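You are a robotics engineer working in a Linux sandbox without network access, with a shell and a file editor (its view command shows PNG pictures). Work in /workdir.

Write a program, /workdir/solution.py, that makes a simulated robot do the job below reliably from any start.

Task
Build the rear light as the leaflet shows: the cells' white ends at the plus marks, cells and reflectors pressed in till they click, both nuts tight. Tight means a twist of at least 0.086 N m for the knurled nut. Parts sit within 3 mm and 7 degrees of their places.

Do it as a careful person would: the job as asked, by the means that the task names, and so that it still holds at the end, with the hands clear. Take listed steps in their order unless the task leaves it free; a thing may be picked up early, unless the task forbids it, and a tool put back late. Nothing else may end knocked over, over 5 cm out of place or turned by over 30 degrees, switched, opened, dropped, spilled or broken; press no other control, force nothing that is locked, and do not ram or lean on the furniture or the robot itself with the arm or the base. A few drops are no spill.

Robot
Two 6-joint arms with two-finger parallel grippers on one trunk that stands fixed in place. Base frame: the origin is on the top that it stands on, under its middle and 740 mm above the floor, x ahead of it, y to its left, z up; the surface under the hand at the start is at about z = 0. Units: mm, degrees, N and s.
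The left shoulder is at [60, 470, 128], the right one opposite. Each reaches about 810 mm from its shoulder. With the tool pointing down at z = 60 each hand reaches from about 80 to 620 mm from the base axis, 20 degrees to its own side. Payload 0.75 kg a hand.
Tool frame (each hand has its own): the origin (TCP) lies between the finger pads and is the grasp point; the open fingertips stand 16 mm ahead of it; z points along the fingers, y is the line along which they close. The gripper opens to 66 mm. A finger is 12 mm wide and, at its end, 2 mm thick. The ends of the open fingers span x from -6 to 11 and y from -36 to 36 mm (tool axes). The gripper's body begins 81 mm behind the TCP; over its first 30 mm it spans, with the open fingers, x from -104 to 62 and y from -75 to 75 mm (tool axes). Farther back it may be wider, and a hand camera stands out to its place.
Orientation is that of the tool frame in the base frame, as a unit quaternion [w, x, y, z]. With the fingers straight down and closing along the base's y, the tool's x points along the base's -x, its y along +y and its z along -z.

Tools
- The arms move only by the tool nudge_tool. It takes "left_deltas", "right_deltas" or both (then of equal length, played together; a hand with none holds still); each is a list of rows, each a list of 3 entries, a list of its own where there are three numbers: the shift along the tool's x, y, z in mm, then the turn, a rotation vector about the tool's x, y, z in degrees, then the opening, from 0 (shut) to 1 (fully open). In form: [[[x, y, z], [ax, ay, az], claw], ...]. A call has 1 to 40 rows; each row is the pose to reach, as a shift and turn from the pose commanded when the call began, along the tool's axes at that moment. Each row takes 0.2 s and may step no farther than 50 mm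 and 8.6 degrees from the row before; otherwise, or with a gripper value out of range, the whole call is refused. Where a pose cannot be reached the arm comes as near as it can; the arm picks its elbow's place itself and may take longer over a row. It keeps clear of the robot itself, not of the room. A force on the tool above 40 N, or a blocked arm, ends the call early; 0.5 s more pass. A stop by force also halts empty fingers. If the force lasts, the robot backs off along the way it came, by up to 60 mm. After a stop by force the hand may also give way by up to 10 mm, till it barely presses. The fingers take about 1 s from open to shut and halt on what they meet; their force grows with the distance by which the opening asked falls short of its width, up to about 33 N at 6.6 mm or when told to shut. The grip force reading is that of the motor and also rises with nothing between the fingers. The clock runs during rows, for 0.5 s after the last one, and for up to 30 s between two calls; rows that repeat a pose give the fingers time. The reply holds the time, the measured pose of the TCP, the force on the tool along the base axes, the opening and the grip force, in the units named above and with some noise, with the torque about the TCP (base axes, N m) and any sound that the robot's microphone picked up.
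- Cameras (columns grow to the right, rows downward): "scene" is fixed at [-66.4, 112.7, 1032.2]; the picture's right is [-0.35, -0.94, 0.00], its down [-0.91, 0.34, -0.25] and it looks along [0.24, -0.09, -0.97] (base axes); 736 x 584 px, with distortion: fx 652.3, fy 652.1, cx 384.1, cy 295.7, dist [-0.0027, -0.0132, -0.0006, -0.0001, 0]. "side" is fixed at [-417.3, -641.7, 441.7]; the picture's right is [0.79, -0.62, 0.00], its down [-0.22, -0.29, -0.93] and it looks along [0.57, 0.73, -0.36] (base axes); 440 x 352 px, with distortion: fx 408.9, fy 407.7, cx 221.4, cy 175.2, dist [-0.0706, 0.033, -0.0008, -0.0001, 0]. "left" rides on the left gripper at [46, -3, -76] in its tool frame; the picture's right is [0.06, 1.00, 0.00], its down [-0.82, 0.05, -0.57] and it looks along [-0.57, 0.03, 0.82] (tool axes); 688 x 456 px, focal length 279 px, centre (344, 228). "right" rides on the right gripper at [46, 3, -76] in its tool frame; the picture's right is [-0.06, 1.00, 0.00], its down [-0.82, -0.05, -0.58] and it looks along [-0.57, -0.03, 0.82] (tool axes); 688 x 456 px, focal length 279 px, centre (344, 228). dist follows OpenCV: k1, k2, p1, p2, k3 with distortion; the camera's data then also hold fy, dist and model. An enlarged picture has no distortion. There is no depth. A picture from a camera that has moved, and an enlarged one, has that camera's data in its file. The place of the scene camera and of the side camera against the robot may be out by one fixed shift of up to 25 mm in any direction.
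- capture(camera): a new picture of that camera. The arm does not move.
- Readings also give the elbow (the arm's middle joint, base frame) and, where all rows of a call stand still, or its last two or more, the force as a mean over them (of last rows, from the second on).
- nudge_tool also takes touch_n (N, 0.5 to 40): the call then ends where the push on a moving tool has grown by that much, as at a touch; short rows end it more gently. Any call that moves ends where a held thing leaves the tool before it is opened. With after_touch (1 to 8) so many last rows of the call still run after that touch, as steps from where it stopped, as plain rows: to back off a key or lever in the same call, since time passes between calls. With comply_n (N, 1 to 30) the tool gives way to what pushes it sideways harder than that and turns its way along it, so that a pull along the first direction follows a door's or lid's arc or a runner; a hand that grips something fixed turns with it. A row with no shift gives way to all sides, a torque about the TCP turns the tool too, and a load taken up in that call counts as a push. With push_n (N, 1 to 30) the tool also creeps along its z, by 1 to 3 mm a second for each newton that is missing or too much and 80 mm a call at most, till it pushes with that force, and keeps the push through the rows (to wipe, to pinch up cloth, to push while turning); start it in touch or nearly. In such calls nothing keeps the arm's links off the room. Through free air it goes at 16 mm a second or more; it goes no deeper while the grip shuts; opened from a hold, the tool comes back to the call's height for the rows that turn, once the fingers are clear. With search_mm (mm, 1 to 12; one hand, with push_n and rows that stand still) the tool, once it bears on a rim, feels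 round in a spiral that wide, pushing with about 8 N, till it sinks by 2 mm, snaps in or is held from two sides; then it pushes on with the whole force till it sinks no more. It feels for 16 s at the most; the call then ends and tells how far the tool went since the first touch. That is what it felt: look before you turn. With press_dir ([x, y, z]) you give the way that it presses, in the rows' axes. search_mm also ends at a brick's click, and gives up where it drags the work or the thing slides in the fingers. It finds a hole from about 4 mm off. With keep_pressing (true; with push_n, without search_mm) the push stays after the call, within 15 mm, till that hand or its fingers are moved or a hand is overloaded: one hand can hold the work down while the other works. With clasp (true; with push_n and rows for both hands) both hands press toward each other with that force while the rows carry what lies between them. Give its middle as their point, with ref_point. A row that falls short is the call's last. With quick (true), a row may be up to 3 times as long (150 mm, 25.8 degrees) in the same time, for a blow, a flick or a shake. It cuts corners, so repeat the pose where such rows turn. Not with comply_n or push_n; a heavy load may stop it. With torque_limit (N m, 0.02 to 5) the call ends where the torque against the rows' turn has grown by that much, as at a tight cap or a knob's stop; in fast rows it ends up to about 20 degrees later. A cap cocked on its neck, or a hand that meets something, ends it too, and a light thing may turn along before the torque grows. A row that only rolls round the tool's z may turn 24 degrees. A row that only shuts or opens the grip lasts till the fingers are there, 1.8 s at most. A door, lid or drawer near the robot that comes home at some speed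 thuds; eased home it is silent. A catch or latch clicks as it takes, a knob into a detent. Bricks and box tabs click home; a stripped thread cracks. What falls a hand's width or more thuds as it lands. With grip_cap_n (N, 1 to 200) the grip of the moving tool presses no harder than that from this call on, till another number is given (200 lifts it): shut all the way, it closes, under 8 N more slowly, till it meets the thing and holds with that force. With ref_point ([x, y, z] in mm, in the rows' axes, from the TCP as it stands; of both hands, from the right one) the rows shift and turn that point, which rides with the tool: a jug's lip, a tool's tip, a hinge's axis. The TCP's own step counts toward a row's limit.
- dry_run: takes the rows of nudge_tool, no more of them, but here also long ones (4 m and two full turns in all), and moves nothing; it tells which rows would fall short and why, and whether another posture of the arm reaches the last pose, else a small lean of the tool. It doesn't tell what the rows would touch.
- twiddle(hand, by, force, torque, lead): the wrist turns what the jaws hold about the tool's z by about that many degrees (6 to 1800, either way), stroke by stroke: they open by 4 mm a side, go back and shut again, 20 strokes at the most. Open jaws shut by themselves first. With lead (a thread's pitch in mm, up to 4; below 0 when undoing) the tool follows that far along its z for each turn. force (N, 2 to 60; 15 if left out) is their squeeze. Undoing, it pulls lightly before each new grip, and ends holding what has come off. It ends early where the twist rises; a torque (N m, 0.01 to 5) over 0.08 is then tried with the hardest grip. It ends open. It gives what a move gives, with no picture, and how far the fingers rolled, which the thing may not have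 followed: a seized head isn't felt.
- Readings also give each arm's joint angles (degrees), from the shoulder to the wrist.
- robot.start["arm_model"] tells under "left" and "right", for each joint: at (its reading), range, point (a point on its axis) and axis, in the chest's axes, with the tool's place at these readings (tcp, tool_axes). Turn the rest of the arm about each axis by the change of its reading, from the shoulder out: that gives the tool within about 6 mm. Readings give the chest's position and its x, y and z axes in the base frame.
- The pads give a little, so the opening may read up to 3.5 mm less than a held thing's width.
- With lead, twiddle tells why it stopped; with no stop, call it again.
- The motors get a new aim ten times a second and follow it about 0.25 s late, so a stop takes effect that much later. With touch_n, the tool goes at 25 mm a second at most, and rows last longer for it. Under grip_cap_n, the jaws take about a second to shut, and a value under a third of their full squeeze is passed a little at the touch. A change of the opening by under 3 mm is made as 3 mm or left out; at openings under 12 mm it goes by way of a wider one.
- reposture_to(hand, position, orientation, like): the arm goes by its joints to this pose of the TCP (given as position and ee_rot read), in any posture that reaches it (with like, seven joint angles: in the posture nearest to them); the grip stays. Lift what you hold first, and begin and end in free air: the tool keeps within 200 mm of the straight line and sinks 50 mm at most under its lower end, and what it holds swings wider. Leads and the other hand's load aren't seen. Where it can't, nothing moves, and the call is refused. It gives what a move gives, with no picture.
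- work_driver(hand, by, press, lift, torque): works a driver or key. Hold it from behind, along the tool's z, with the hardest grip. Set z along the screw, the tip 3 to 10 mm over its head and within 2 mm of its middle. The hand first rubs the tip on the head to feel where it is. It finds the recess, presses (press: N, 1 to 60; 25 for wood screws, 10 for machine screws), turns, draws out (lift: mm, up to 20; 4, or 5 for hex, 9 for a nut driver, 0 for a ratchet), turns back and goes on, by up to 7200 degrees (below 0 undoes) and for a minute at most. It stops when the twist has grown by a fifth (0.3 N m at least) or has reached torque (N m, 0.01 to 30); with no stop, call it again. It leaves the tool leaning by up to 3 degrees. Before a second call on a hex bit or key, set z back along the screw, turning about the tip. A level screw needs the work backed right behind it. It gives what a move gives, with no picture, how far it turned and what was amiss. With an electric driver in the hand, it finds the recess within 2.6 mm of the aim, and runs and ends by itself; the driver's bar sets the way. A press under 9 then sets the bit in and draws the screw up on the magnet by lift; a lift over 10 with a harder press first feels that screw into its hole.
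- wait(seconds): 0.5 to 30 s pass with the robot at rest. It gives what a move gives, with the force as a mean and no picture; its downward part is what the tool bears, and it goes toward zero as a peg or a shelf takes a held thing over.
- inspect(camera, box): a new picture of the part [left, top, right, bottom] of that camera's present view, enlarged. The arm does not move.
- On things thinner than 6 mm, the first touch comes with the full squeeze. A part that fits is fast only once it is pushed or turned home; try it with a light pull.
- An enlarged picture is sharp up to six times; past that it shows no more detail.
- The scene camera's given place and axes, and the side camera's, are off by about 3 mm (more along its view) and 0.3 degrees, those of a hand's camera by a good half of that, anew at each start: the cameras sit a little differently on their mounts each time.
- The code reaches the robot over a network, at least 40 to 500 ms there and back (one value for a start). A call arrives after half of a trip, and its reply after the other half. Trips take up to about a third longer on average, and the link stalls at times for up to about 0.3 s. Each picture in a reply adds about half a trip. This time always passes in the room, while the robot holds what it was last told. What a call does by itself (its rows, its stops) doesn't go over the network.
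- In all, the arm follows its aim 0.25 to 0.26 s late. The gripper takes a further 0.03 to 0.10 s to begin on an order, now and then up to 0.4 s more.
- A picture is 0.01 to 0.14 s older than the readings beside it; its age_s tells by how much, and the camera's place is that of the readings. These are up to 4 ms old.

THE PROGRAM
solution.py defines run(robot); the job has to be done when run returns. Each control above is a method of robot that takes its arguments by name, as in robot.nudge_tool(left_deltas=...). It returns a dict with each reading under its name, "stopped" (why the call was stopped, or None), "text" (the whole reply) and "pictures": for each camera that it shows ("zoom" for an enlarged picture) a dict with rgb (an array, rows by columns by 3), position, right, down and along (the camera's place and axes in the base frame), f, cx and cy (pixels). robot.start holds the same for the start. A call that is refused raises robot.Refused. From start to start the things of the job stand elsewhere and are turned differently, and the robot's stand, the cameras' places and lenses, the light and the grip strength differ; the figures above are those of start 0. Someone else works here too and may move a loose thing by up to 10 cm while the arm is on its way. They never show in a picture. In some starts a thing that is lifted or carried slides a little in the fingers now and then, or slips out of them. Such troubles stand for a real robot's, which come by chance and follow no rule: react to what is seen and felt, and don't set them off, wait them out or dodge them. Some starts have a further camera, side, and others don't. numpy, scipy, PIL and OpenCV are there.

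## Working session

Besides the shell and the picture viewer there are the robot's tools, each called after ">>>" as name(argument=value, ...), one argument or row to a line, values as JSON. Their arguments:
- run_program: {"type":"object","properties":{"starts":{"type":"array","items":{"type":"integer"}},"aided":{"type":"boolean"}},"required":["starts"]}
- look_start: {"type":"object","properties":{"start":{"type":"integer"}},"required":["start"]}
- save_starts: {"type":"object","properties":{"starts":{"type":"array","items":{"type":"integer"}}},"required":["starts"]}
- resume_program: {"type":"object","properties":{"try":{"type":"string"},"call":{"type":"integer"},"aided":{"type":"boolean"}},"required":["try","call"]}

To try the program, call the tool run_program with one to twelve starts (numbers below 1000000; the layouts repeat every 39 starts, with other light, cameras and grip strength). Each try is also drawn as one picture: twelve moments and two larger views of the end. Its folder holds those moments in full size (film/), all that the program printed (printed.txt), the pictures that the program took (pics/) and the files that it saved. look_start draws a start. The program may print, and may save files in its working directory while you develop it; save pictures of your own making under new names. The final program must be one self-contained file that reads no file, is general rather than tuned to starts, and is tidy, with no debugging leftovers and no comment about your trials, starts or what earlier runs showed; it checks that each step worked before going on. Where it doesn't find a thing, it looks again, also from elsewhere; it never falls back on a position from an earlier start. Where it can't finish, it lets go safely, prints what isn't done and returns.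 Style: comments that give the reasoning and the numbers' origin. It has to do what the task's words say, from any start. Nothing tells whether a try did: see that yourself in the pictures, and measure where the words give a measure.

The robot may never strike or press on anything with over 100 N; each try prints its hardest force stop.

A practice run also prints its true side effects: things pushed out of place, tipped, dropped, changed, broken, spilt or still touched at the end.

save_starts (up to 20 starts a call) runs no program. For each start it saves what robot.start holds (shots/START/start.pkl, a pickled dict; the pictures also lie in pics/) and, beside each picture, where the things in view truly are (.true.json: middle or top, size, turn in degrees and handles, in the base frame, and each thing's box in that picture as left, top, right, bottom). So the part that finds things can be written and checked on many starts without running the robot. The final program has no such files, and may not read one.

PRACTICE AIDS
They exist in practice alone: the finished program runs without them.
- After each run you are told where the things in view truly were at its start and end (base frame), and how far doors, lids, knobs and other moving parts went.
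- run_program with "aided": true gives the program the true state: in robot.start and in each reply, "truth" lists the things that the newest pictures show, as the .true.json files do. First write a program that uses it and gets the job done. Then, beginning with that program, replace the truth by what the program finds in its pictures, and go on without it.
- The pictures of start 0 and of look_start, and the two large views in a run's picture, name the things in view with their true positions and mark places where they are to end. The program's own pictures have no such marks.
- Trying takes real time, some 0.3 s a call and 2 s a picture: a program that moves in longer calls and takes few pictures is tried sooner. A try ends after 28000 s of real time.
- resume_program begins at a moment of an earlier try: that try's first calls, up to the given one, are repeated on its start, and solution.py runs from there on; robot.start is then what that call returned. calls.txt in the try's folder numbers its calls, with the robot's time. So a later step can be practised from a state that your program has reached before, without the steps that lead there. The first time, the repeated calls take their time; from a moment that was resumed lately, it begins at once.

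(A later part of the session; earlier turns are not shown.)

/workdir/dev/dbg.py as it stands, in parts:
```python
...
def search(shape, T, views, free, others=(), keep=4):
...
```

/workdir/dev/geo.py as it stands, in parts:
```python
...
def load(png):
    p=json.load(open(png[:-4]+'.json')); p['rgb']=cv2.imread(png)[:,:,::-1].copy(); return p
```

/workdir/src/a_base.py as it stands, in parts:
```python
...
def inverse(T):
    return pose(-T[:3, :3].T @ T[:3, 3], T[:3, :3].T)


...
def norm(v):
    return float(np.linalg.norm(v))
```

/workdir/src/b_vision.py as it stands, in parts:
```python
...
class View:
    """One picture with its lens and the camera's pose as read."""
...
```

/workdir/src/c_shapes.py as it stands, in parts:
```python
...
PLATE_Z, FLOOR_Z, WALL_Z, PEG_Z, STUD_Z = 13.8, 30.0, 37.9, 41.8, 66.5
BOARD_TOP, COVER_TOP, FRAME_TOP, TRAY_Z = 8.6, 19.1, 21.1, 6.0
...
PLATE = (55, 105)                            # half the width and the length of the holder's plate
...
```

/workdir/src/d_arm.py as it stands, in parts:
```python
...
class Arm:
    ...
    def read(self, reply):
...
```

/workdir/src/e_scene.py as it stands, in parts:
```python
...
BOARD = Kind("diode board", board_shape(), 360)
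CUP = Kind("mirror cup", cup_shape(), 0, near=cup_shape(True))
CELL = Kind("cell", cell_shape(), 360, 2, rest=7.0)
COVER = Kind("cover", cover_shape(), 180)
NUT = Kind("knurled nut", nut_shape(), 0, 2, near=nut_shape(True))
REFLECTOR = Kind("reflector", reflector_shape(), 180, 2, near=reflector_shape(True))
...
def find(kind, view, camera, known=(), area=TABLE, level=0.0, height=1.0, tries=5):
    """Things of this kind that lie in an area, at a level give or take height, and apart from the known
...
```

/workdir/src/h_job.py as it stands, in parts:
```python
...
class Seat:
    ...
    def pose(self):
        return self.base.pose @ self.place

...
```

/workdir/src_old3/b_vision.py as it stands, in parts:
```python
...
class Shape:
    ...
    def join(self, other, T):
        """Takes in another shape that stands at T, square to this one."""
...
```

```bash
cd /workdir && ls runs/039_start56/pics | head -40; ls dev; grep -n "seat \[" runs/039_start51/printed.txt | cut -c1-200
```

```text
000_left.json
000_left.png
000_right.json
000_right.png
000_scene.json
000_scene.png
000_side.json
000_side.png
009_scene.json
009_scene.png
010_zoom.json
010_zoom.png
011_zoom.json
011_zoom.png
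012_zoom.json
012_zoom.png
013_zoom.json
013_zoom.png
014_zoom.json
014_zoom.png
015_zoom.json
015_zoom.png
016_zoom.json
016_zoom.png
017_zoom.json
017_zoom.png
018_zoom.json
018_zoom.png
021_left.json
021_left.png
022_left.json
022_left.png
025_left.json
025_left.png
028_left.json
028_left.png
032_left.json
032_left.png
035_left.json
035_left.png
a.png
b.png
ba0.py
ba1.pkl
ba1.py
ba2.py
ba3.py
ba4.py
ba5.py
build.py
c.png
cal1.py
cal2.py
cal3.py
cal_007_start12.pkl
cal_007_start29.pkl
cal_007_start5.pkl
cams0.pkl
ce1.py
dbg.py
fr1.py
fr2.py
fs.py
geo.py
head0.py
kf2.py
kf3.py
kfit.py
kin.py
lag1.png
lag1.py
lag2.py
lagrows.npy
lib0.py
lib1.py
m.png
m0.png
m12.png
m16.png
m20.png
m24.png
m28.png
m32.png
m36.png
m4.png
m8.png
mo.py
mont.py
o1.txt
o2.txt
pc.py
pe.py
pl0.py
pl1.py
qc.py
qd.py
res.py
sc1.py
sc2.py
shapes_p.py
st1.py
st2.py
st3.py
st4.py
sub.py
sum.sh
sv0.py
sv1.py
t1.py
t2.py
t3.py
t4.py
t5.py
top0.png
top1.png
x1.py
x10.py
x2.py
x3.py
x4.py
x5.py
x6.py
x7.py
x8.py
x9.py
x_collect.py
x_grip.py
34:   seat [ 0.12  0.42 30.    0.2   0.32 -0.26] offset [0.44 0.   0.46] ([311.0, -39.0, 37.0], -90.0, 0)
66:   seat [ -0.05   0.23  38.46  -0.02  -0.02 164.74] offset [ 0.31 -0.14  0.41] ([310.0, -40.0, 44.0], 133.0, 0)
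92:   seat [ -0.43 -38.    39.14  -0.18  11.92  -0.02] offset [ 0.43 -0.16  0.19] ([309.0, -78.0, 39.0], -90.0, 15)
129:   seat [ -0.09  38.22  38.93   0.09 -11.9    0.14] offset [ 0.24 -0.37  0.15] ([310.0, -2.0, 39.0], 90.0, 177)
156:   seat [ -0.3   -0.21  37.68   0.25  -0.06 179.79] offset [ 0.37 -0.22  0.33] ([310.0, -40.0, 49.0], -90.0, 0)
179:   seat [  0.51 -61.37  60.39   0.69   0.24  -0.  ] offset [0.63 3.39 0.73] ([310.0, -101.0, 67.0], -86.0, 0)
189:   seat [  0.19 -61.13  59.52   0.1    0.72   0.  ] offset [0.23 2.52 0.73] ([310.0, -101.0, 65.0], 163.0, 0)
199:   seat [ -0.1  -61.29  58.22   0.23   0.29  -0.01] offset [0.31 1.22 0.37] ([310.0, -101.0, 63.0], -80.0, 0)
209:   seat [  0.17 -61.37  57.07  -0.05   1.11   0.04] offset [0.4  0.07 1.11] ([310.0, -101.0, 63.0], -83.0, 0)
234:   seat [-0.76 60.95 60.62  0.04 -0.88 15.  ] offset [0.77 3.62 0.88] ([310.0, 21.0, 67.0], -118.0, 0)
244:   seat [ 0.26 60.89 59.32  0.04 -0.18 14.99] offset [0.28 2.32 0.18] ([310.0, 21.0, 65.0], 127.0, 0)
255:   seat [-0.06 61.3  57.2  -0.   -0.05 14.97] offset [0.31 0.2  0.06] ([310.0, 21.0, 63.0], -112.0, 0)
265:   seat [-0.29 61.02 57.2   0.6  -0.78 14.98] offset [0.29 0.2  0.98] ([310.0, 21.0, 63.0], -115.0, 0)
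288:   seat [  -0.39  -32.16   57.61   -0.01    0.2  -179.97] offset [1.23 0.91 0.39] ([310.0, -73.0, 63.0], -90.0, 0)
321:   seat [-0.05 32.71 57.79 -0.36  0.47 -0.39] offset [0.27 1.11 0.81] ([310.0, -8.0, 63.0], -90.0, 0)
```

```bash
cd /workdir && cat dev/sv1.py | head -60; ls runs/039_start56/pics | sed -n 40,140p | grep png | tr '\n' ' '; grep -n "sweep\|survey" runs/039_start56/printed.txt | head -4; sed -n 2p runs/039_start56/printed.txt | cut -c400-; cat runs/039_start56/pics/010_zoom.json
```

```text
import glob,sys,geo,pickle,time
for f in sorted(glob.glob('/workdir/src/[a-e]*.py')): exec(open(f).read())
np.set_printoptions(linewidth=200,suppress=True,precision=1)
def scene(run):
    d=f'/workdir/runs/{run}/pics/'
    return stitched(View(geo.load(sorted(glob.glob(d+'*scene.png'))[-1])),[View(geo.load(f)) for f in sorted(glob.glob(d+'*zoom.png'))])
NAMES={BOARD:'diode board',CUP:'mirror cup',CELL:'battery cell',COVER:'light cover',NUT:'knurled nut',REFLECTOR:'prism reflector',LEAFLET:'rear light leaflet'}
if __name__=='__main__':
  for s in sys.argv[1:]:
    t=time.time(); v=scene(f'013_start{s}'); cam=v.pose.copy()
    r=find(HOLDER,v,cam,height=15,tries=2); H=r[0].pose; print('==',s,'holder',[round(float(x.quality),2) for x in r],H[:3,3],H[:3,2]*57,round(heading(H[:3,0]),1),round(time.time()-t,1))
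    cam[2,3]-=H[2,3]; H[2,3]=0; known=[r[0]]
    tr=geo.truth(int(s)); line=''
    for k in (LEAFLET,COVER,TRAY,BOARD,REFLECTOR,CELL,NUT,CUP):
        t=time.time(); r=find(k,v,cam,known); P=np.array([x['centre'] for x in tr if x['name']==NAMES.get(k)]).reshape(-1,3)
        out=[]; known+=r[:k.count]
        for x in r[:k.count+1]:
            T=x.pose; d=(T[:2,3]-P[:,:2]) if len(P) else np.array([T[:2,3]-H[:2,3]-[59,220]]); d=d+([96,0] if k is LEAFLET else 0); d=d[np.linalg.norm(d,axis=1).argmin()]
            out.append(f"{x.quality:.2f}"+("" if norm(d)<35 else f"X"))
        line+=f'{k.name[:7]} '+' '.join(out)+' | '
    print(line)
035_left.png 040_left.png 041_zoom.png 053_zoom.png 058_zoom.png 059_left.png 074_zoom.png 089_left.png 090_zoom.png 095_left.png 102_scene.png 103_zoom.png 104_zoom.png 105_zoom.png 106_zoom.png 107_zoom.png 108_zoom.png 109_zoom.png 110_zoom.png 111_zoom.png 114_left.png 121_scene.png 122_zoom.png 123_zoom.png 124_zoom.png 125_zoom.png 126_zoom.png 127_zoom.png 128_zoom.png 129_zoom.png 130_zoom.png 133_left.png 135_left.png 138_left.png 144_right.png 145_right.png 148_right.png 150_right.png 154_right.png 156_right.png 160_right.png 162_right.png 164_right.png 170_left.png 173_left.png 176_left.png 180_right.png 184_right.png 186_right.png 191_left.png 195_left.png 1:== survey  | call 6 t 15.8 real 10
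41:== survey  | call 81 t 132.4 real 161
48:== survey  | call 98 t 164.8 real 201
50:== sweep mirror cup | call 110 t 173.4 real 225
urled ', [104.0, -197.0, 0.0], 0.88), ('mirror c', [105.0, 172.0, 0.0], 0.88)]
{"position": [54.7, 0.7, 1098.3], "right": [-0.4103, -0.9119, 0.0], "down": [-0.9068, 0.408, -0.106], "along": [0.0967, -0.0435, -0.9944], "f": 1841.8, "cx": 1108.3, "cy": 858.9, "age_s": 0.074}
```

View /workdir/runs/039_start56/pics/009_scene.png

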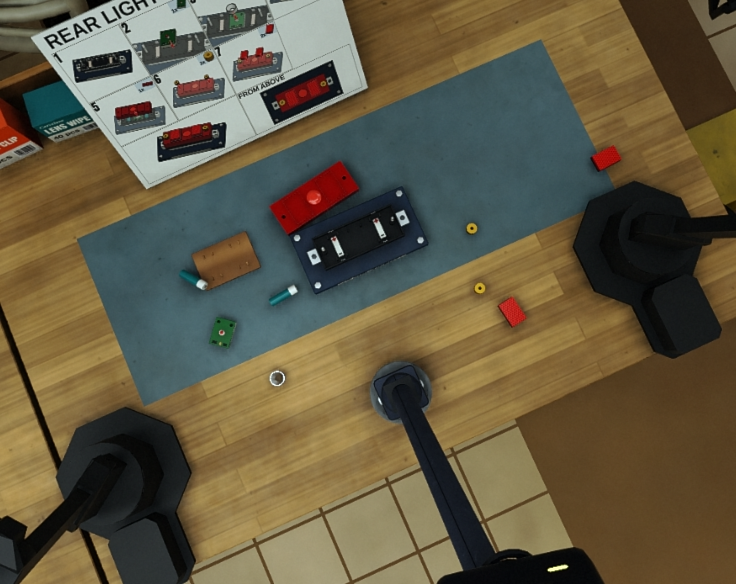

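```bash
cd /workdir && sed -n 34,56p runs/039_start56/printed.txt | cut -c1-200; cat dev/mo.py; python3 dev/mo.py dev/m.png 2 1 runs/039_start56/fit01[5-8].jpg
```

```text
   seat [ 0.64  0.   30.32 -0.08 -0.07 -0.17] offset [0.64 0.32 0.2 ] ([260.0, -40.0, 37.0], -90.0, 0)
== step  | call 74 t 121.1 real 153
== take mirror cup[105. 172.] | call 74 t 121.1 real 154
   [15] measure cup share 0.48 n 34 strain 0.7 moved [ 2.25  0.51  0.49  0.02 -0.01 -0.02]
the mirror cup is not where it was seen; trying again
== recover  | call 78 t 128.5 real 159
== step  | call 81 t 132.4 real 161
== survey  | call 81 t 132.4 real 161
    [('holder', [262.0, -46.0, 0.0], 1.0), ('leaflet', [500.0, 39.0, 0.0], 0.82), ('tray', [323.0, 173.0, 0.0], 0.85), ('diode bo', [263.0, -46.0, 30.0], 0.82), ('cover', [359.0, -6.0, 0.0], 0.82), ('
== take mirror cup[105. 172.] | call 93 t 141.0 real 189
   [16] measure cup share 0.46 n 32 strain 0.2 moved [ 0.12 -0.21  0.07  0.01  0.03  0.01]
the mirror cup is not where it was seen; trying again
== recover  | call 95 t 160.7 real 199
== step  | call 98 t 164.8 real 201
== survey  | call 98 t 164.8 real 201
    [('holder', [262.0, -46.0, 0.0], 1.0), ('leaflet', [500.0, 39.0, 0.0], 0.82), ('tray', [323.0, 173.0, 0.0], 0.83), ('diode bo', [263.0, -46.0, 30.0], 0.82), ('cover', [359.0, -6.0, 0.0], 0.82), ('
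== sweep mirror cup | call 110 t 173.4 real 225
== calibrate right | call 120 t 211.2 real 246
   [17] find_mount other share 0.96 n 111 strain 1.9 moved [-1.82 -0.2   2.   -0.04 -0.   -0.16]
   [18] sight_holder holder share 0.92 n 410 strain 1.5 moved [ 8.74  1.87  4.45 -2.58 -0.48  0.17]
   [19] sight_holder holder share 0.89 n 291 strain 0.8 moved [-0.08 -0.14  0.19  0.23 -0.03  0.04]
   [20] sight_holder holder share 0.91 n 363 strain 1.4 moved [-0.21 -0.51 -0.13  0.32 -0.04  0.1 ]
   [21] sight_holder holder share 0.96 n 367 strain 0.8 moved [-0.4  -0.02 -0.06  0.06 -0.01  0.  ]
import cv2,sys,numpy as np,glob
# usage: mo.py out ncols scale files...
out,nc,sc=sys.argv[1],int(sys.argv[2]),float(sys.argv[3])
ims=[]
for f in sys.argv[4:]:
    i=cv2.imread(f); 
    i=(255*(i/255.)**0.7).astype(np.uint8)
    i=cv2.resize(i,(int(688*sc),int(688*sc*i.shape[0]/i.shape[1])),interpolation=cv2.INTER_AREA); cv2.putText(i,f.split('/')[-1][:-4],(4,14),0,.45,(0,255,255),1); ims.append(i)
H=max(i.shape[0] for i in ims); ims=[np.pad(i,((0,H-i.shape[0]),(0,0),(0,0))) for i in ims]
while len(ims)%nc: ims.append(ims[0]*0)
cv2.imwrite(out,np.vstack([np.hstack(ims[k:k+nc]) for k in range(0,len(ims),nc)]))
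```

View /workdir/dev/m.png

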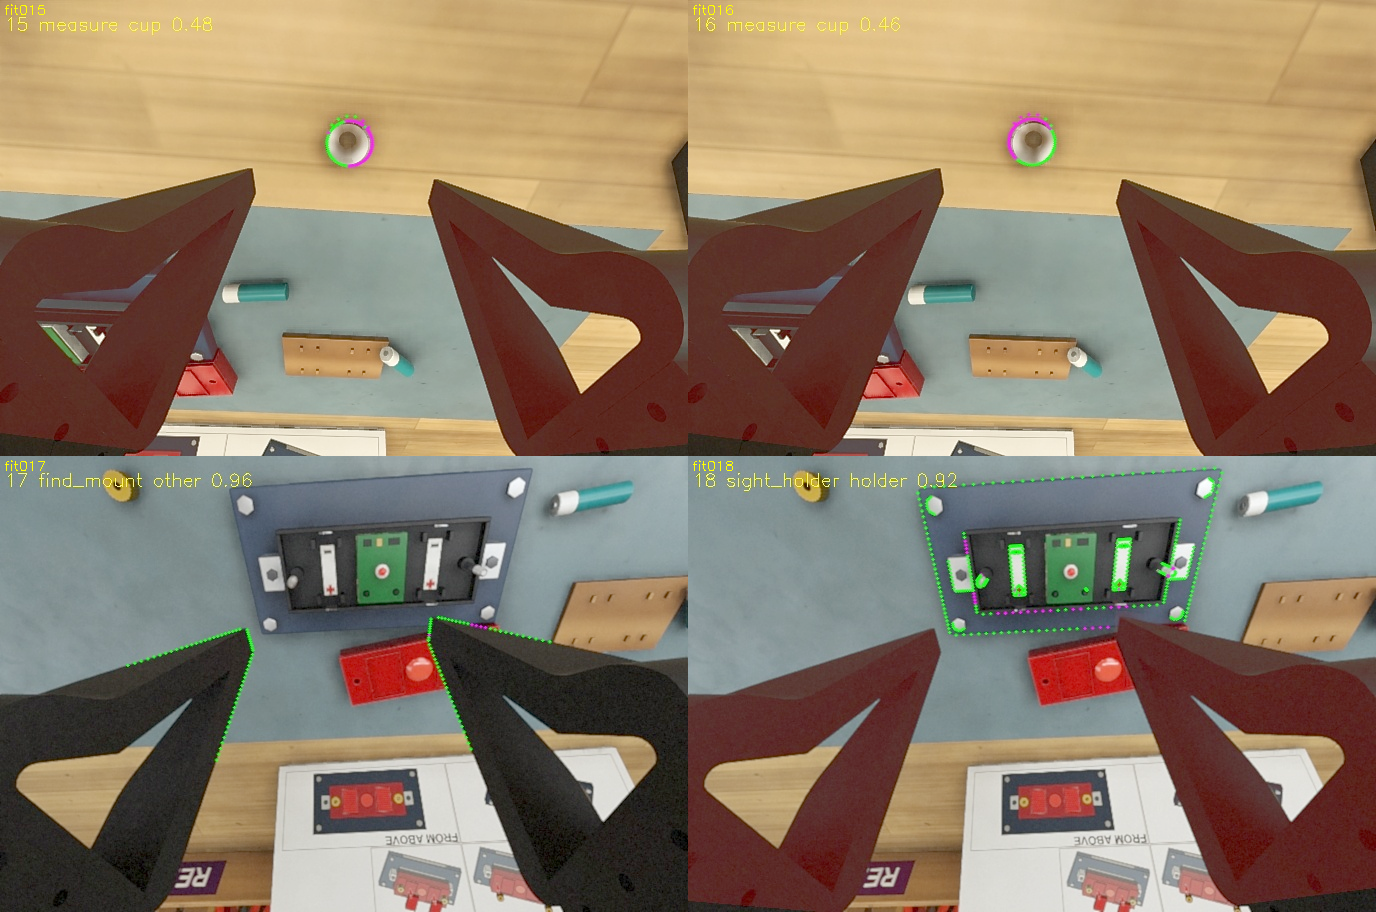

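```bash
cd /workdir && sed -n 296,330p runs/039_start53/printed.txt | cut -c1-200; ls runs/039_start53/pics | grep png | awk -F_ '$1>=620 && $1<=700' | tr '\n' ' '
```

```text
   t 1054.9 call 619 REPLY heard: snap
      lower d 0.0 push 12: tips [  3.   -28.31  66.93] tilt [0.07 0.14] yaw 66.6 F [-3.8 -5.7 15.3] open 0.0
== step  | call 621 t 1059.0 real 828
== sweep reflector | call 621 t 1059.0 real 828
   [91] sight_holder holder share 1.00 n 128 strain 0.7 moved [-0.16 -0.07 -0.24  0.04 -0.03  0.01]
== take reflector[252.   9.] | call 678 t 1216.0 real 923
   [92] measure reflector share 0.54 n 54 strain 2.0 moved [ 5.55 -1.9  -1.43 -0.28 -0.57 -0.15]
   [93] measure reflector share 0.60 n 53 strain 1.2 moved [-0.17 -0.81 -2.72 -0.07 -1.11 -0.89]
   come_down True calls 8 miss [0.75 0.61 0.25]
      lower d 6.0 push 0: tips [ 4.86  4.13 73.42] tilt [1.61 1.49] yaw -90.1 F [0.  1.  3.8] open 54.0
      lower d 5.1 push 0: tips [ 5.22  3.32 69.06] tilt [1.51 1.69] yaw -90.2 F [ 1.8 -2.6  5. ] open 54.0
      lower d 1.0 push 0: tips [ 5.11  3.55 68.75] tilt [1.52 1.66] yaw -90.2 F [ 0.2 -1.4  4.4] open 54.0
the fingers did not shut on the reflector; trying again
== recover  | call 697 t 1256.1 real 944
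== step  | call 700 t 1260.7 real 947
== survey  | call 700 t 1260.7 real 947
    [('holder', [252.0, 9.0, 0.0], 1.0), ('leaflet', [453.0, 29.0, 0.0], 0.83), ('tray', [91.0, -335.0, 0.0], 0.69), ('diode bo', [252.0, 9.0, 30.0], 0.82), ('mirror c', [252.0, 9.0, 39.0], 0.88), ('c
== take reflector[257.  14.] | call 712 t 1270.1 real 960
   [94] measure reflector share 0.46 n 46 strain 0.6 moved [ 0.23  0.99 -0.75 -0.6   0.11  0.21]
the reflector is not where it was seen; trying again
== recover  | call 714 t 1284.3 real 966
== step  | call 717 t 1289.4 real 968
== survey  | call 717 t 1289.4 real 968
    [('holder', [252.0, 9.0, 0.0], 1.0), ('leaflet', [453.0, 29.0, 0.0], 0.83), ('tray', [91.0, -335.0, 0.0], 0.69), ('diode bo', [252.0, 9.0, 30.0], 0.82), ('mirror c', [252.0, 9.0, 39.0], 0.88), ('c
== sweep reflector | call 729 t 1297.4 real 982
   [95] sight_holder holder share 1.00 n 127 strain 0.5 moved [-0.08  0.1  -0.17  0.01 -0.02  0.01]
== take reflector[251.  10.] | call 785 t 1454.3 real 1077
   [96] measure reflector share 0.53 n 53 strain 2.1 moved [ 5.89 -1.29 -1.52 -0.3  -0.21 -0.18]
   [97] measure reflector share 0.62 n 55 strain 1.6 moved [-0.38 -0.49 -3.69  0.6  -0.42 -0.5 ]
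   come_down True calls 5 miss [0.35 1.3  0.26]
      lower d 6.0 push 0: tips [ 5.06  2.92 73.47] tilt [0.6 0.7] yaw -89.9 F [ 2.1 -2.2  4.7] open 54.0
      lower d 4.5 push 0: tips [ 4.64  3.37 68.87] tilt [0.61 0.68] yaw -89.9 F [ 1.3 -1.6  5.2] open 54.0
the fingers did not shut on the reflector; trying again
== recover  | call 800 t 1491.5 real 1098
== step  | call 803 t 1496.0 real 1101
629_zoom.png 634_zoom.png 635_right.png 645_zoom.png 646_zoom.png 656_right.png 657_zoom.png 680_left.png 682_left.png 684_left.png 689_right.png 691_right.png 694_right.png 700_left.png 
```

View /workdir/runs/039_start53/pics/009_scene.png

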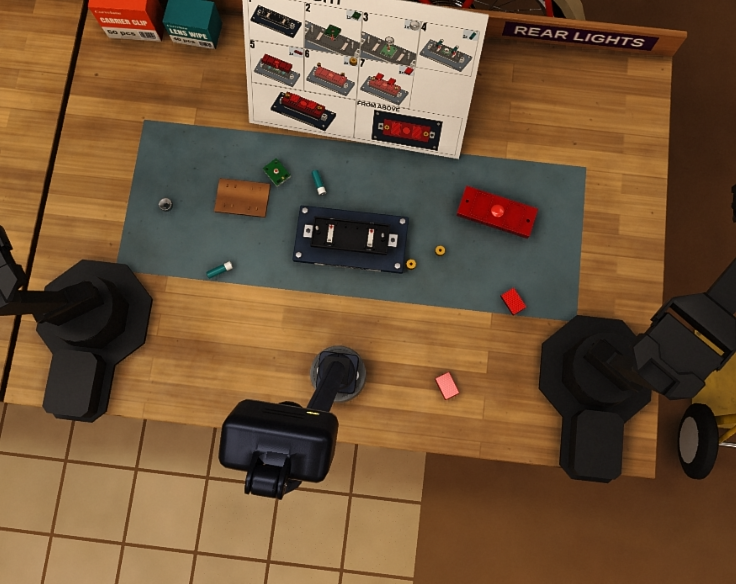

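```bash
cd /workdir && ls runs/039_start53/pics | grep png | awk -F_ '$1>=676 && $1<=760' | tr '\n' ' '; cd runs/039_start53/pics; python3 /workdir/dev/mo.py /workdir/dev/m.png 3 0.7 $(ls | grep png | awk -F_ '$1>=680 && $1<=716' | head -12)
```

```text
680_left.png 682_left.png 684_left.png 689_right.png 691_right.png 694_right.png 700_left.png 702_left.png 704_left.png 708_right.png 711_right.png 713_right.png 718_left.png 721_left.png 723_left.png 727_right.png 729_right.png 732_right.png 734_right.png 735_right.png 740_left.png 741_zoom.png 
```

View /workdir/dev/m.png

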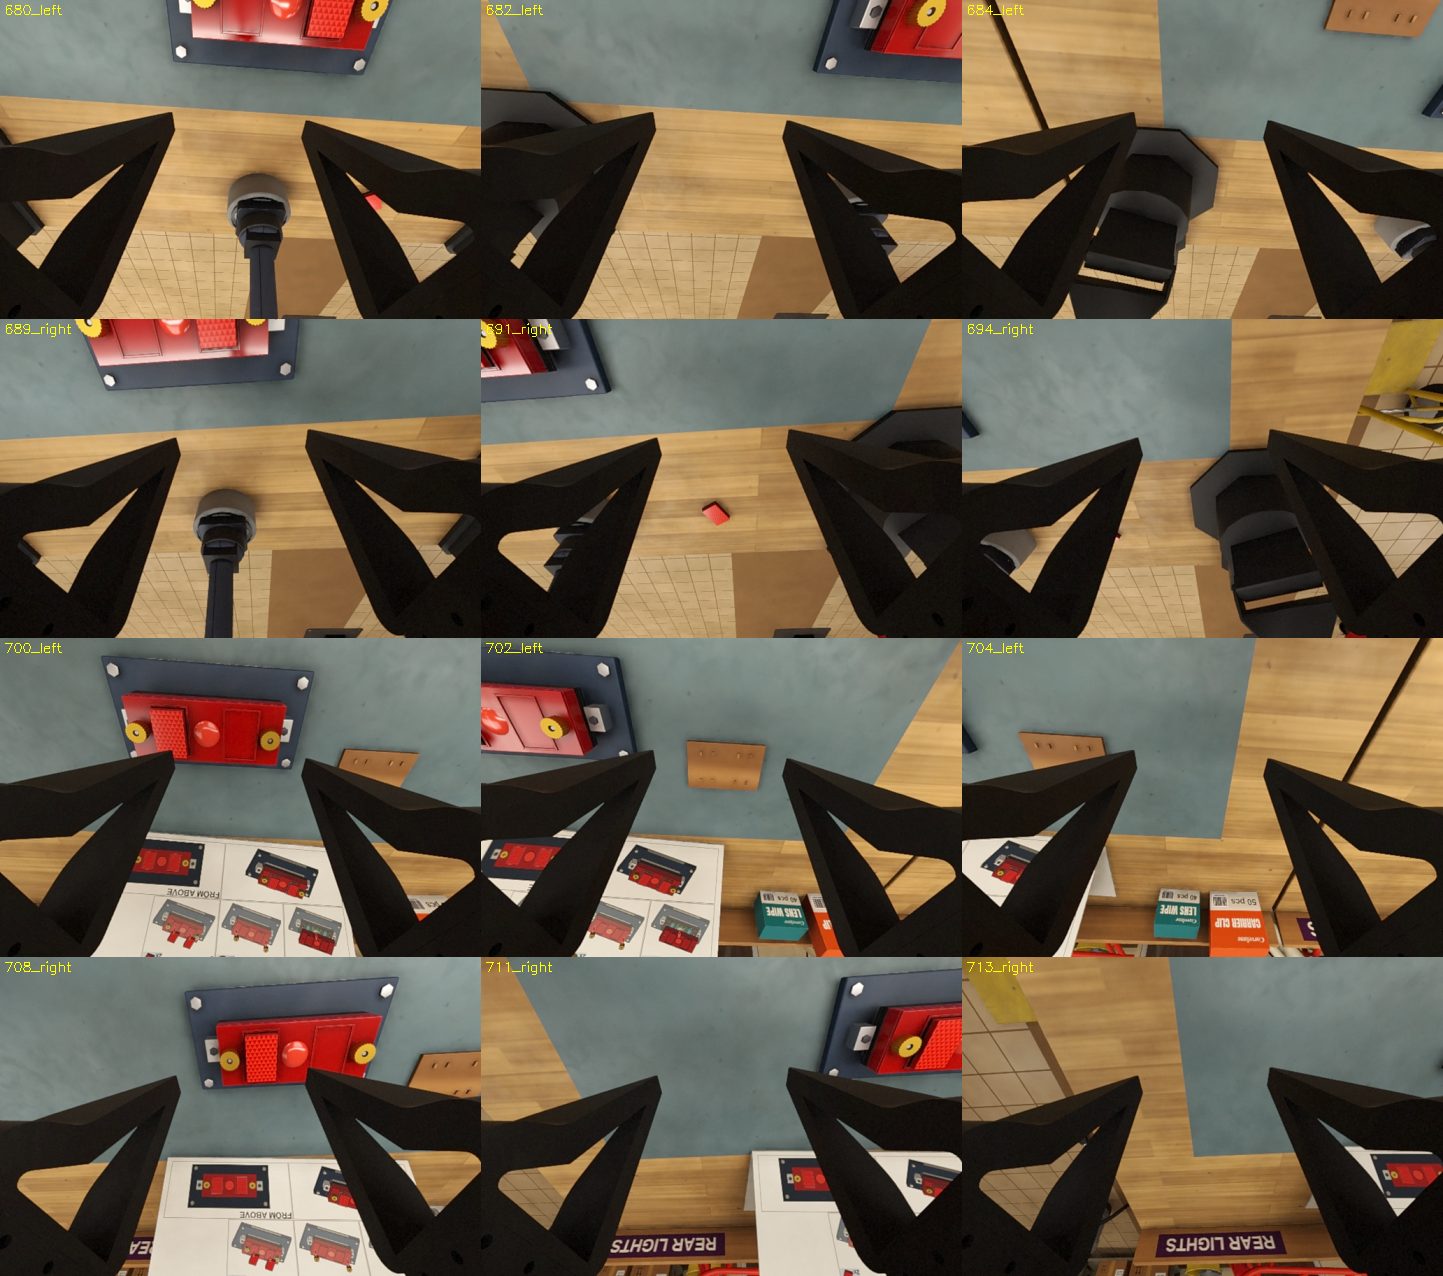

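```bash
cd /workdir && cat > dev/sh.py <<'EOF'
import re,glob,collections,numpy as np,sys
D=collections.defaultdict(list)
for f in sorted(glob.glob(sys.argv[1]+'/printed.txt')):
    last=None
    for l in open(f):
        g=re.match(r'\s+\[(\d+)\] (\w+) (\w+) share (\S+) n (\d+)',l)
        if g:
            who=g[2]
            if who=='measure': who+='_close' if last=='measure_wide' else '_wide'
            D[who,g[3]].append((float(g[4]),int(g[5]),f.split('/')[1],g[1])); last=who
        else: last=None
for k in sorted(D):
    v=sorted(D[k]); s=np.array([x[0] for x in v]); n=np.array([x[1] for x in v])
    print(k,len(v),'share p5 %.2f med %.2f'%(np.percentile(s,5),np.median(s)),'n min/p5',n.min(),int(np.percentile(n,5)),' '.join(f'{a}/{b}:{c[:3]}_{c[9:]}#{d}' for a,b,c,d in v[:5]))
EOF
python3 dev/sh.py 'runs/03[0-9]_start*'
```

```text
('build', 'holder') 2 share p5 1.00 med 1.00 n min/p5 13 13 1.0/13:034_55#61 1.0/16:034_55#50
('check_cover', 'cover') 49 share p5 0.80 med 0.87 n min/p5 68 70 0.77/133:038_52#89 0.78/107:038_50#99 0.79/136:039_54#90 0.81/68:035_55#96 0.81/138:038_46#89
('check_hand', 'board') 73 share p5 0.77 med 0.82 n min/p5 82 108 0.67/82:035_76#10 0.75/93:035_76#12 0.75/107:039_49#10 0.77/108:038_42#10 0.77/108:039_42#9
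('check_hand', 'cell') 150 share p5 0.77 med 0.95 n min/p5 50 54 0.71/50:037_41#35 0.71/53:039_40#26 0.74/52:038_40#34 0.75/55:033_55#41 0.77/54:035_47#26
('check_hand', 'cover') 113 share p5 0.81 med 0.85 n min/p5 130 134 0.75/131:039_40#48 0.79/131:039_59#50 0.79/136:038_40#50 0.8/131:038_52#47 0.81/130:038_46#48
('check_hand', 'cup') 71 share p5 0.94 med 0.99 n min/p5 80 83 0.91/80:038_46#17 0.92/80:037_43#23 0.94/84:038_48#17 0.94/84:038_48#20 0.94/84:039_49#23
('check_hand', 'nut') 138 share p5 0.95 med 1.00 n min/p5 45 56 0.76/45:035_76#58 0.88/53:038_40#65 0.92/55:039_40#56 0.92/71:038_44#86 0.94/68:038_44#85
('check_hand', 'reflector') 135 share p5 0.90 med 0.97 n min/p5 35 52 0.85/50:038_52#84 0.88/35:038_46#95 0.88/43:038_46#97 0.88/52:039_49#96 0.88/53:039_49#87
('check_place', 'board') 24 share p5 0.68 med 0.88 n min/p5 86 103 0.64/86:035_76#14 0.68/103:039_40#15 0.69/108:038_40#14 0.71/112:039_51#14 0.72/115:038_49#14
('check_place', 'cell') 59 share p5 0.74 med 0.98 n min/p5 67 78 0.63/67:038_49#49 0.65/70:037_55#46 0.73/78:038_49#51 0.74/79:037_43#38 0.76/81:038_44#34
('check_place', 'cover') 22 share p5 0.83 med 0.85 n min/p5 144 145 0.83/144:038_46#53 0.83/145:033_55#76 0.83/147:038_50#53 0.84/145:039_54#55 0.84/147:037_41#55
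('check_place', 'cup') 23 share p5 0.98 med 1.00 n min/p5 121 123 0.98/123:039_49#28 0.98/124:039_59#22 0.98/125:039_51#28 0.99/126:038_42#22 0.99/126:039_54#22
('check_place', 'nut') 176 share p5 0.96 med 1.00 n min/p5 80 90 0.83/80:039_59#74 0.92/87:039_53#61 0.93/87:039_51#68 0.95/89:039_42#74 0.95/89:039_51#62
('check_place', 'reflector') 43 share p5 0.90 med 0.95 n min/p5 64 78 0.89/78:038_44#105 0.9/79:035_55#89 0.9/79:039_42#89 0.91/80:037_55#110 0.92/81:039_51#91
('find_mount', 'other') 47 share p5 0.97 med 0.99 n min/p5 111 113 0.96/111:039_42#39 0.96/111:039_56#17 0.97/113:033_55#24 0.97/113:035_47#41 0.97/113:035_55#1
('measure_close', 'board') 24 share p5 0.79 med 0.89 n min/p5 110 120 0.76/110:039_53#8 0.79/127:035_76#8 0.81/131:039_42#8 0.83/134:038_42#8 0.84/120:037_43#8
('measure_close', 'cell') 53 share p5 0.85 med 0.97 n min/p5 0 91 0.0/0:038_42#24 0.82/88:033_55#39 0.83/89:037_55#38 0.87/93:037_45#24 0.87/93:038_48#24
('measure_close', 'cover') 23 share p5 0.81 med 0.85 n min/p5 147 149 0.79/154:038_40#49 0.81/157:038_40#47 0.82/149:039_53#46 0.82/150:037_55#58 0.82/150:038_48#46
('measure_close', 'cup') 23 share p5 0.94 med 0.97 n min/p5 119 120 0.94/119:039_40#17 0.94/120:039_42#16 0.95/120:037_41#16 0.95/121:037_55#16 0.96/121:038_42#16
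('measure_close', 'nut') 52 share p5 0.96 med 1.00 n min/p5 88 90 0.9/88:039_49#71 0.91/89:038_49#95 0.96/90:039_53#69 0.96/91:038_44#84 0.96/91:038_46#70
('measure_close', 'reflector') 54 share p5 0.59 med 0.99 n min/p5 50 51 0.57/50:039_53#109 0.57/50:039_53#99 0.58/51:039_53#107 0.59/52:039_53#103 0.6/53:039_53#113
('measure_wide', 'board') 25 share p5 0.85 med 0.94 n min/p5 3 121 0.02/3:039_40#7 0.85/121:039_49#7 0.85/122:038_49#7 0.88/127:038_44#7 0.89/126:038_40#7
('measure_wide', 'cell') 53 share p5 0.76 med 0.95 n min/p5 74 80 0.69/74:038_52#31 0.72/77:038_49#30 0.74/79:038_42#25 0.77/82:039_42#31 0.78/83:037_43#49
('measure_wide', 'cover') 24 share p5 0.79 med 0.83 n min/p5 27 144 0.15/27:037_41#46 0.79/152:038_40#46 0.79/153:039_40#46 0.79/154:038_40#48 0.81/147:038_48#45
('measure_wide', 'cup') 25 share p5 0.48 med 0.69 n min/p5 32 34 0.46/32:039_56#16 0.48/34:039_56#15 0.5/35:039_51#21 0.54/38:038_44#15 0.61/43:038_48#15
('measure_wide', 'nut') 53 share p5 0.81 med 0.94 n min/p5 0 76 0.0/0:038_46#54 0.71/70:039_59#67 0.8/75:038_52#67 0.81/78:038_52#53 0.84/79:039_54#56
('measure_wide', 'reflector') 55 share p5 0.51 med 0.80 n min/p5 46 50 0.46/46:039_53#94 0.5/50:039_53#108 0.5/50:039_53#112 0.51/51:039_53#106 0.51/51:039_53#110
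('sight_holder', 'holder') 837 share p5 0.71 med 0.95 n min/p5 0 23 0.0/0:033_55#50 0.0/0:033_55#53 0.0/0:033_55#58 0.0/0:033_55#61 0.0/0:033_55#66
```

```bash
cd /workdir && for p in "49 146 160" "51 93 108" "54 86 101"; do set -- $p; echo "### $1"; sed -n $2,$3p runs/039_start$1/printed.txt | sed "s/('holder.*'tray', [^)]*)//" | cut -c1-520; done; sed -n 2p runs/039_start49/printed.txt; sed -n 2p runs/039_start51/printed.txt;sed -n 2p runs/039_start54/printed.txt
```

```text
### 49
== step  | call 315 t 522.1 real 438
== take knurled nut[ 308. -164.] | call 315 t 522.1 real 443
   [54] measure nut share 0.91 n 86 strain 0.2 moved [-0.13  0.31  0.31  0.01  0.01  0.01]
   [55] measure nut share 0.97 n 92 strain 0.6 moved [ 0.18 -0.15  0.53 -0.04 -0.   -0.  ]
   come_down True calls 2 miss [0.05 0.21 0.43]
      lower d 6.0 push 0: tips [   0.36 -178.29    8.92] tilt [ 0.06 -0.14] yaw -0.5 F [0.2 0.7 4.4] open 28.1
      lower d 5.9 push 0: tips [   0.37 -177.88    2.37] tilt [ 0.1 -0.1] yaw -0.3 F [0.6 1.5 4.9] open 28.1
the fingers did not shut on the knurled nut; trying again
== recover  | call 327 t 548.3 real 458
== step  | call 330 t 552.7 real 460
== survey  | call 330 t 552.7 real 460
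    [, ('diode bo', [310.0, 14.0, 30.0], 0.76), ('mirror c', [310.0, 14.0, 39.0], 0.88), ('cell', [310.0, 52.0, 39.0], 0.79), ('cell', [310.0, -24.0, 39.0], 0.87), ('cover', [309.0, 14.0, 37.0], 0.79), ('reflecto', [103.0, -216.0, 0.0], 0.78), ('reflecto', [24.0, -128.0, 0.0], 0.68), ('knurled ', [274.0, -219.0, 0.0], 0.88), ('knurled ', [396.0, -117.0, 0.0], 0.88)]
== take knurled nut[ 274. -219.] | call 345 t 561.8 real 486
   [56] measure nut share 0.92 n 87 strain 0.2 moved [0.07 0.4  0.4  0.02 0.01 0.  ]
   [57] measure nut share 0.98 n 93 strain 0.5 moved [ 0.15 -0.23  0.46  0.03  0.    0.  ]
### 51
== step  | call 181 t 287.2 real 280
== take cell[388.  89.] | call 181 t 287.2 real 285
   [37] measure cell share 1.00 n 107 strain 0.5 moved [ 0.1  -0.07  1.15 -0.4  -0.54  0.54]
   [38] measure cell share 0.99 n 106 strain 0.2 moved [ 0.2   0.1  -0.34  0.57  0.13 -0.07]
   come_down True calls 2 miss [0.56 0.39 0.15]
      lower d 6.0 push 0: tips [ 80.32 133.46  12.39] tilt [-8.16  0.53] yaw -3.7 F [ 2.5 -2.2  5. ] open 24.4
      lower d 6.0 push 0: tips [ 80.37 133.9    5.65] tilt [-8.1   0.38] yaw -3.6 F [ 1.  -1.5  3.8] open 24.4
      lower d 1.5 push 0: tips [ 80.61 133.69   3.03] tilt [-8.11  0.42] yaw -3.7 F [ 1.  -1.6  4.6] open 24.4
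the fingers did not shut on the cell; trying again
== recover  | call 196 t 331.6 real 321
== step  | call 199 t 335.7 real 323
== survey  | call 199 t 335.7 real 323
    [, ('diode bo', [310.0, -43.0, 30.0], 0.82), ('mirror c', [310.0, -44.0, 38.0], 0.87), ('cell', [309.0, -82.0, 39.0], 0.75), ('cover', [192.0, -334.0, 0.0], 0.8), ('reflecto', [378.0, -298.0, 0.0], 0.73), ('reflecto', [330.0, -212.0, 0.0], 0.73), ('cell', [433.0, 36.0, 7.0], 0.78), ('knurled ', [413.0, -204.0, 0.0], 0.88), ('knurled ', [374.0, -63.0, 0.0], 0.82)]
== take cell[433.  36.] | call 211 t 344.9 real 346
   [39] measure cell share 0.99 n 106 strain 0.7 moved [ 0.62 -1.36  0.75 -0.25 -0.66  0.68]
   [40] measure cell share 1.00 n 107 strain 0.3 moved [-0.16  0.79 -0.06  0.24  0.27 -0.26]
### 54
== step  | call 173 t 279.4 real 288
== take cell[326. 267.] | call 173 t 279.4 real 289
   [31] measure cell share 0.91 n 97 strain 0.5 moved [ 0.18 -0.48  1.34  0.59  0.07 -0.04]
   [32] measure cell share 0.99 n 106 strain 0.2 moved [ 0.24 -0.36  0.21  0.24  0.1  -0.12]
   come_down True calls 3 miss [0.55 0.35 0.14]
      lower d 6.0 push 0: tips [172.63 208.03  11.11] tilt [0.1 0.1] yaw -1.4 F [ 1.9 -0.9  5.1] open 24.3
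      lower d 6.0 push 0: tips [173.05 207.82   4.71] tilt [0.05 0.12] yaw -1.4 F [ 1.6 -0.5  4.3] open 24.3
      lower d 1.7 push 0: tips [172.32 208.34   2.43] tilt [0.1  0.08] yaw -1.4 F [ 1.2 -1.6  4.5] open 24.3
the fingers did not shut on the cell; trying again
== recover  | call 187 t 301.6 real 303
== step  | call 190 t 305.9 real 308
== survey  | call 190 t 305.9 real 308
    [, ('diode bo', [157.0, 60.0, 30.0], 0.76), ('mirror c', [156.0, 59.0, 39.0], 0.89), ('cell', [156.0, 97.0, 39.0], 0.74), ('cover', [296.0, 24.0, 0.0], 0.77), ('reflecto', [204.0, -164.0, 0.0], 0.84), ('reflecto', [101.0, -168.0, 0.0], 0.76), ('cell', [279.0, 197.0, 7.0], 0.89), ('knurled ', [84.0, -78.0, 0.0], 0.89), ('knurled ', [130.0, -57.0, 0.0], 0.88)]
== take cell[279. 197.] | call 202 t 314.0 real 331
   [33] measure cell share 1.00 n 107 strain 0.5 moved [ 0.43 -0.29  0.87 -2.22 -0.2   0.08]
   [34] measure cell share 0.99 n 106 strain 0.1 moved [ 0.27  0.04  0.12 -0.56 -0.11  0.1 ]
    [('holder', [309.0, 14.0, 0.0], 1.0), ('leaflet', [534.0, -75.0, 0.0], 0.83), ('tray', [369.0, 233.0, 0.0], 0.82), ('cover', [390.0, -283.0, 0.0], 0.79), ('diode bo', [129.0, 131.0, 0.0], 0.76), ('reflecto', [103.0, -216.0, 0.0], 0.78), ('reflecto', [24.0, -128.0, 0.0], 0.69), ('cell', [537.0, 188.0, 7.0], 0.87), ('cell', [276.0, 252.0, 7.0], 0.79), ('knurled ', [308.0, -164.0, 0.0], 0.89), ('knurled ', [396.0, -117.0, 0.0], 0.88), ('mirror c', [162.0, 18.0, 0.0], 0.88)]
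    [('holder', [310.0, -44.0, 0.0], 1.0), ('leaflet', [525.0, -102.0, 0.0], 0.82), ('tray', [370.0, 175.0, 0.0], 0.76), ('cover', [192.0, -334.0, 0.0], 0.81), ('diode bo', [258.0, -198.0, 0.0], 0.82), ('reflecto', [330.0, -212.0, 0.0], 0.73), ('reflecto', [378.0, -298.0, 0.0], 0.73), ('cell', [388.0, 89.0, 7.0], 0.8), ('cell', [437.0, -79.0, 7.0], 0.75), ('knurled ', [413.0, -204.0, 0.0], 0.89), ('knurled ', [374.0, -63.0, 0.0], 0.82), ('mirror c', [178.0, 204.0, 0.0], 0.87)]
    [('holder', [156.0, 59.0, 0.0], 1.0), ('leaflet', [392.0, 88.0, 0.0], 0.84), ('tray', [215.0, 278.0, 0.0], 0.67), ('cover', [296.0, 24.0, 0.0], 0.78), ('diode bo', [-5.0, 207.0, 0.0], 0.76), ('reflecto', [204.0, -164.0, 0.0], 0.85), ('reflecto', [101.0, -168.0, 0.0], 0.76), ('cell', [326.0, 267.0, 7.0], 0.88), ('cell', [115.0, 209.0, 7.0], 0.74), ('knurled ', [84.0, -78.0, 0.0], 0.89), ('knurled ', [130.0, -57.0, 0.0], 0.88), ('mirror c', [218.0, 212.0, 0.0], 0.89)]
```

```bash
cd /workdir && cat dev/geo.py | head -40; ls runs/039_start53 | grep -v "^fit\|^state"; cat > dev/oh.py <<'EOF'
# on-holder search, tested on pictures of seated parts
import glob,sys,re,pickle,time,copy
for f in sorted(glob.glob('/workdir/src/[a-e]*.py')): exec(open(f).read())
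np.set_printoptions(linewidth=200,suppress=True,precision=1)
def view_of(d):
    a=cv2.imdecode(d['png'],-1); c=d['cam']
    v=View(dict(rgb=a[...,:3],f=d['f'],cx=d['centre'][0],cy=d['centre'][1],right=c[:3,0],down=c[:3,1],along=c[:3,2],position=c[:3,3])); v.clear=a[...,3].copy(); return v
if __name__=='__main__':
  name=sys.argv[1]; kind={k.name.split()[-1]:k for k in (BOARD,CUP,CELL,COVER,NUT,REFLECTOR)}[name]
  for run in sys.argv[2:]:
    L=open(run+'/printed.txt').read().split('\n')
    i=next((i for i,l in enumerate(L) if l.startswith('== inspect_seat') and name in l),None)
    if i is None: continue
    n=int(re.search(r'\[(\d+)\] sight',L[i+1])[1]); true=np.fromstring(re.search(r'seat \[(.*?)\]',' '.join(L[i+2:i+5]))[1],sep=' ')[:3]
    d=pickle.load(open(f'{run}/fit{n:03d}.pkl','rb')); v=view_of(d); cam=inverse(d['pose'])
    line=run[5:]+' '
    for near in (0,1):
        k=copy.copy(kind); k.shape=kind.near if near else kind.shape
        if near and kind.near is kind.shape: continue
        kk=k if near else kind
        t=time.time()
        found=[th for level in (PLATE_Z,FLOOR_Z+3,WALL_Z+3,WALL_Z+COVER_TOP) for th in find(kk,v,cam,[],np.array([[-115,-115],[115,115]]),level,3) if (np.abs(th.pose[:2,3])<PLATE).all()]
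        found.sort(key=lambda t:-t.quality)
        line+=' | '+' '.join(f"{t.quality:.2f}"+("T" if norm(t.pose[:2,3]-true[:2])<3 else "") for t in found[:5])+f' ({time.time()-t:.0f}s)'
    print(line)
EOF
(for k in reflector nut; do echo $k; python3 dev/oh.py $k runs/039_start{42,40,49,51,53,54,59}; done > /tmp/a.txt &  for k in cup cell board; do echo $k; python3 dev/oh.py $k runs/039_start{42,40,49,51,53}; done > /tmp/b.txt; wait; cat /tmp/a.txt /tmp/b.txt)
```

```text
import numpy as np, cv2, json, pickle, glob
from scipy.spatial.transform import Rotation as Rot
def camR(p): 
    R=np.array([p['right'],p['down'],p['along']],float).T
    u,s,v=np.linalg.svd(R); return u@v
def ray(p,uv):
    uv=np.atleast_2d(np.array(uv,float))
    K=np.array([[p['f'],0,p['cx']],[0,p.get('fy',p['f']),p['cy']],[0,0,1]])
    n=cv2.undistortPoints(uv.reshape(-1,1,2),K,np.array(p.get('dist',[0]*5),float)).reshape(-1,2)
    return np.c_[n,np.ones(len(n))]@camR(p).T
def onz(p,uv,z):
    d=ray(p,uv); o=np.array(p['position']); return o+d*((z-o[2])/d[:,2])[:,None]
def proj(p,X):
    X=np.atleast_2d(X); c=(X-np.array(p['position']))@camR(p)
    K=np.array([[p['f'],0,p['cx']],[0,p.get('fy',p['f']),p['cy']],[0,0,1]])
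    return cv2.projectPoints(c.astype(float),np.zeros(3),np.zeros(3),K,np.array(p.get('dist',[0]*5),float))[0].reshape(-1,2)
def truth(s):
    T={}
    for f in glob.glob(f'/workdir/shots/{s}/pics/*.true.json'):
        for t in json.load(open(f))['things']: T[(t['name'],tuple(t['centre']))]=t
    return list(T.values())
def start(s): return pickle.load(open(f'/workdir/shots/{s}/start.pkl','rb'))
def load(png):
    p=json.load(open(png[:-4]+'.json')); p['rgb']=cv2.imread(png)[:,:,::-1].copy(); return p
calls.txt
film
film.png
log.pkl
pics
printed.txt
solution.py
reflector
039_start42  | 0.65 0.63 0.60 0.60 0.57 (2s) | 0.80T 0.77 0.74 0.73 0.72 (2s)
039_start40  | 0.68 0.65 0.59 0.57 0.57 (2s) | 0.85T 0.79 0.79 0.75 0.73 (2s)
039_start49  | 0.67 0.65 0.57 0.56 0.55 (2s) | 0.79T 0.74 0.74 0.73 0.73 (1s)
039_start51  | 0.64 0.62 0.59 0.54 0.54 (2s) | 0.84T 0.79 0.75 0.75 0.73 (2s)
039_start53  | 0.64 0.61 0.60 0.55 0.55 (1s) | 0.81T 0.77 0.77 0.76 0.76 (2s)
039_start54  | 0.68 0.61 0.57 0.55 0.54 (2s) | 0.81T 0.79 0.76 0.73 0.73 (2s)
039_start59  | 0.68 0.65 0.59 0.58 0.54 (2s) | 0.79T 0.79 0.78 0.77 0.75 (2s)
nut
039_start42  | 0.88T 0.52 0.46 0.39 0.37 (1s) | 0.88T 0.61 0.57 0.57 0.55 (1s)
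039_start40  | 0.88T 0.54 0.46 0.39 0.39 (1s) | 0.90T 0.66 0.61 0.59 0.57 (1s)
039_start49  | 0.87T 0.51 0.46 0.40 0.35 (1s) | 0.88T 0.60 0.59 0.57 0.54 (1s)
039_start51  | 0.88T 0.54 0.51 0.46 0.37 (1s) | 0.89T 0.63 0.59 0.59 0.55 (1s)
039_start53  | 0.87T 0.52 0.46 0.36 0.34 (1s) | 0.89T 0.58 0.56 0.56 0.54 (1s)
039_start54  | 0.77T 0.53 0.48 0.45 0.43 (1s) | 0.88T 0.69 0.68 0.65 0.63 (1s)
039_start59  | 0.85T 0.59 0.53 0.40 0.35 (1s) | 0.88T 0.61 0.61 0.60 0.59 (1s)
cup
039_start42  | 0.89T 0.78T 0.53 0.46 0.45 (1s) | 0.68T 0.65T 0.60 0.57 0.55 (1s)
039_start40  | 0.88T 0.84T 0.56 0.47 0.45 (1s) | 0.69T 0.66T 0.63 0.58 0.56 (1s)
039_start49  | 0.88T 0.85T 0.48 0.43 0.43 (1s) | 0.68T 0.65T 0.61 0.58 0.53 (1s)
039_start51  | 0.90T 0.88T 0.56 0.46 0.46 (1s) | 0.84T 0.83T 0.66 0.66 0.61 (1s)
039_start53  | 0.89T 0.82T 0.50 0.44 0.42 (1s) | 0.71T 0.69T 0.68 0.58 0.57 (1s)
cell
039_start42  | 0.90T 0.86T 0.82T 0.53 0.48 (3s)
039_start40  | 0.89T 0.82T 0.68 0.55 0.50 (2s)
039_start49  | 0.90T 0.86T 0.81T 0.51 0.49 (3s)
039_start51  | 0.91T 0.89T 0.83T 0.53 0.51 (3s)
039_start53  | 0.90T 0.88T 0.64 0.60 0.53 (3s)
board
039_start42  | 0.82T 0.77T 0.59 0.35 0.34 (4s)
039_start40  | 0.77T 0.74T 0.49 0.31 0.30 (3s)
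039_start49  | 0.82T 0.76T 0.58 0.31 0.28 (3s)
039_start51  | 0.77T 0.74T 0.56 0.32 0.31 (3s)
039_start53  | 0.79T 0.77T 0.58 0.30 0.28 (3s)
```

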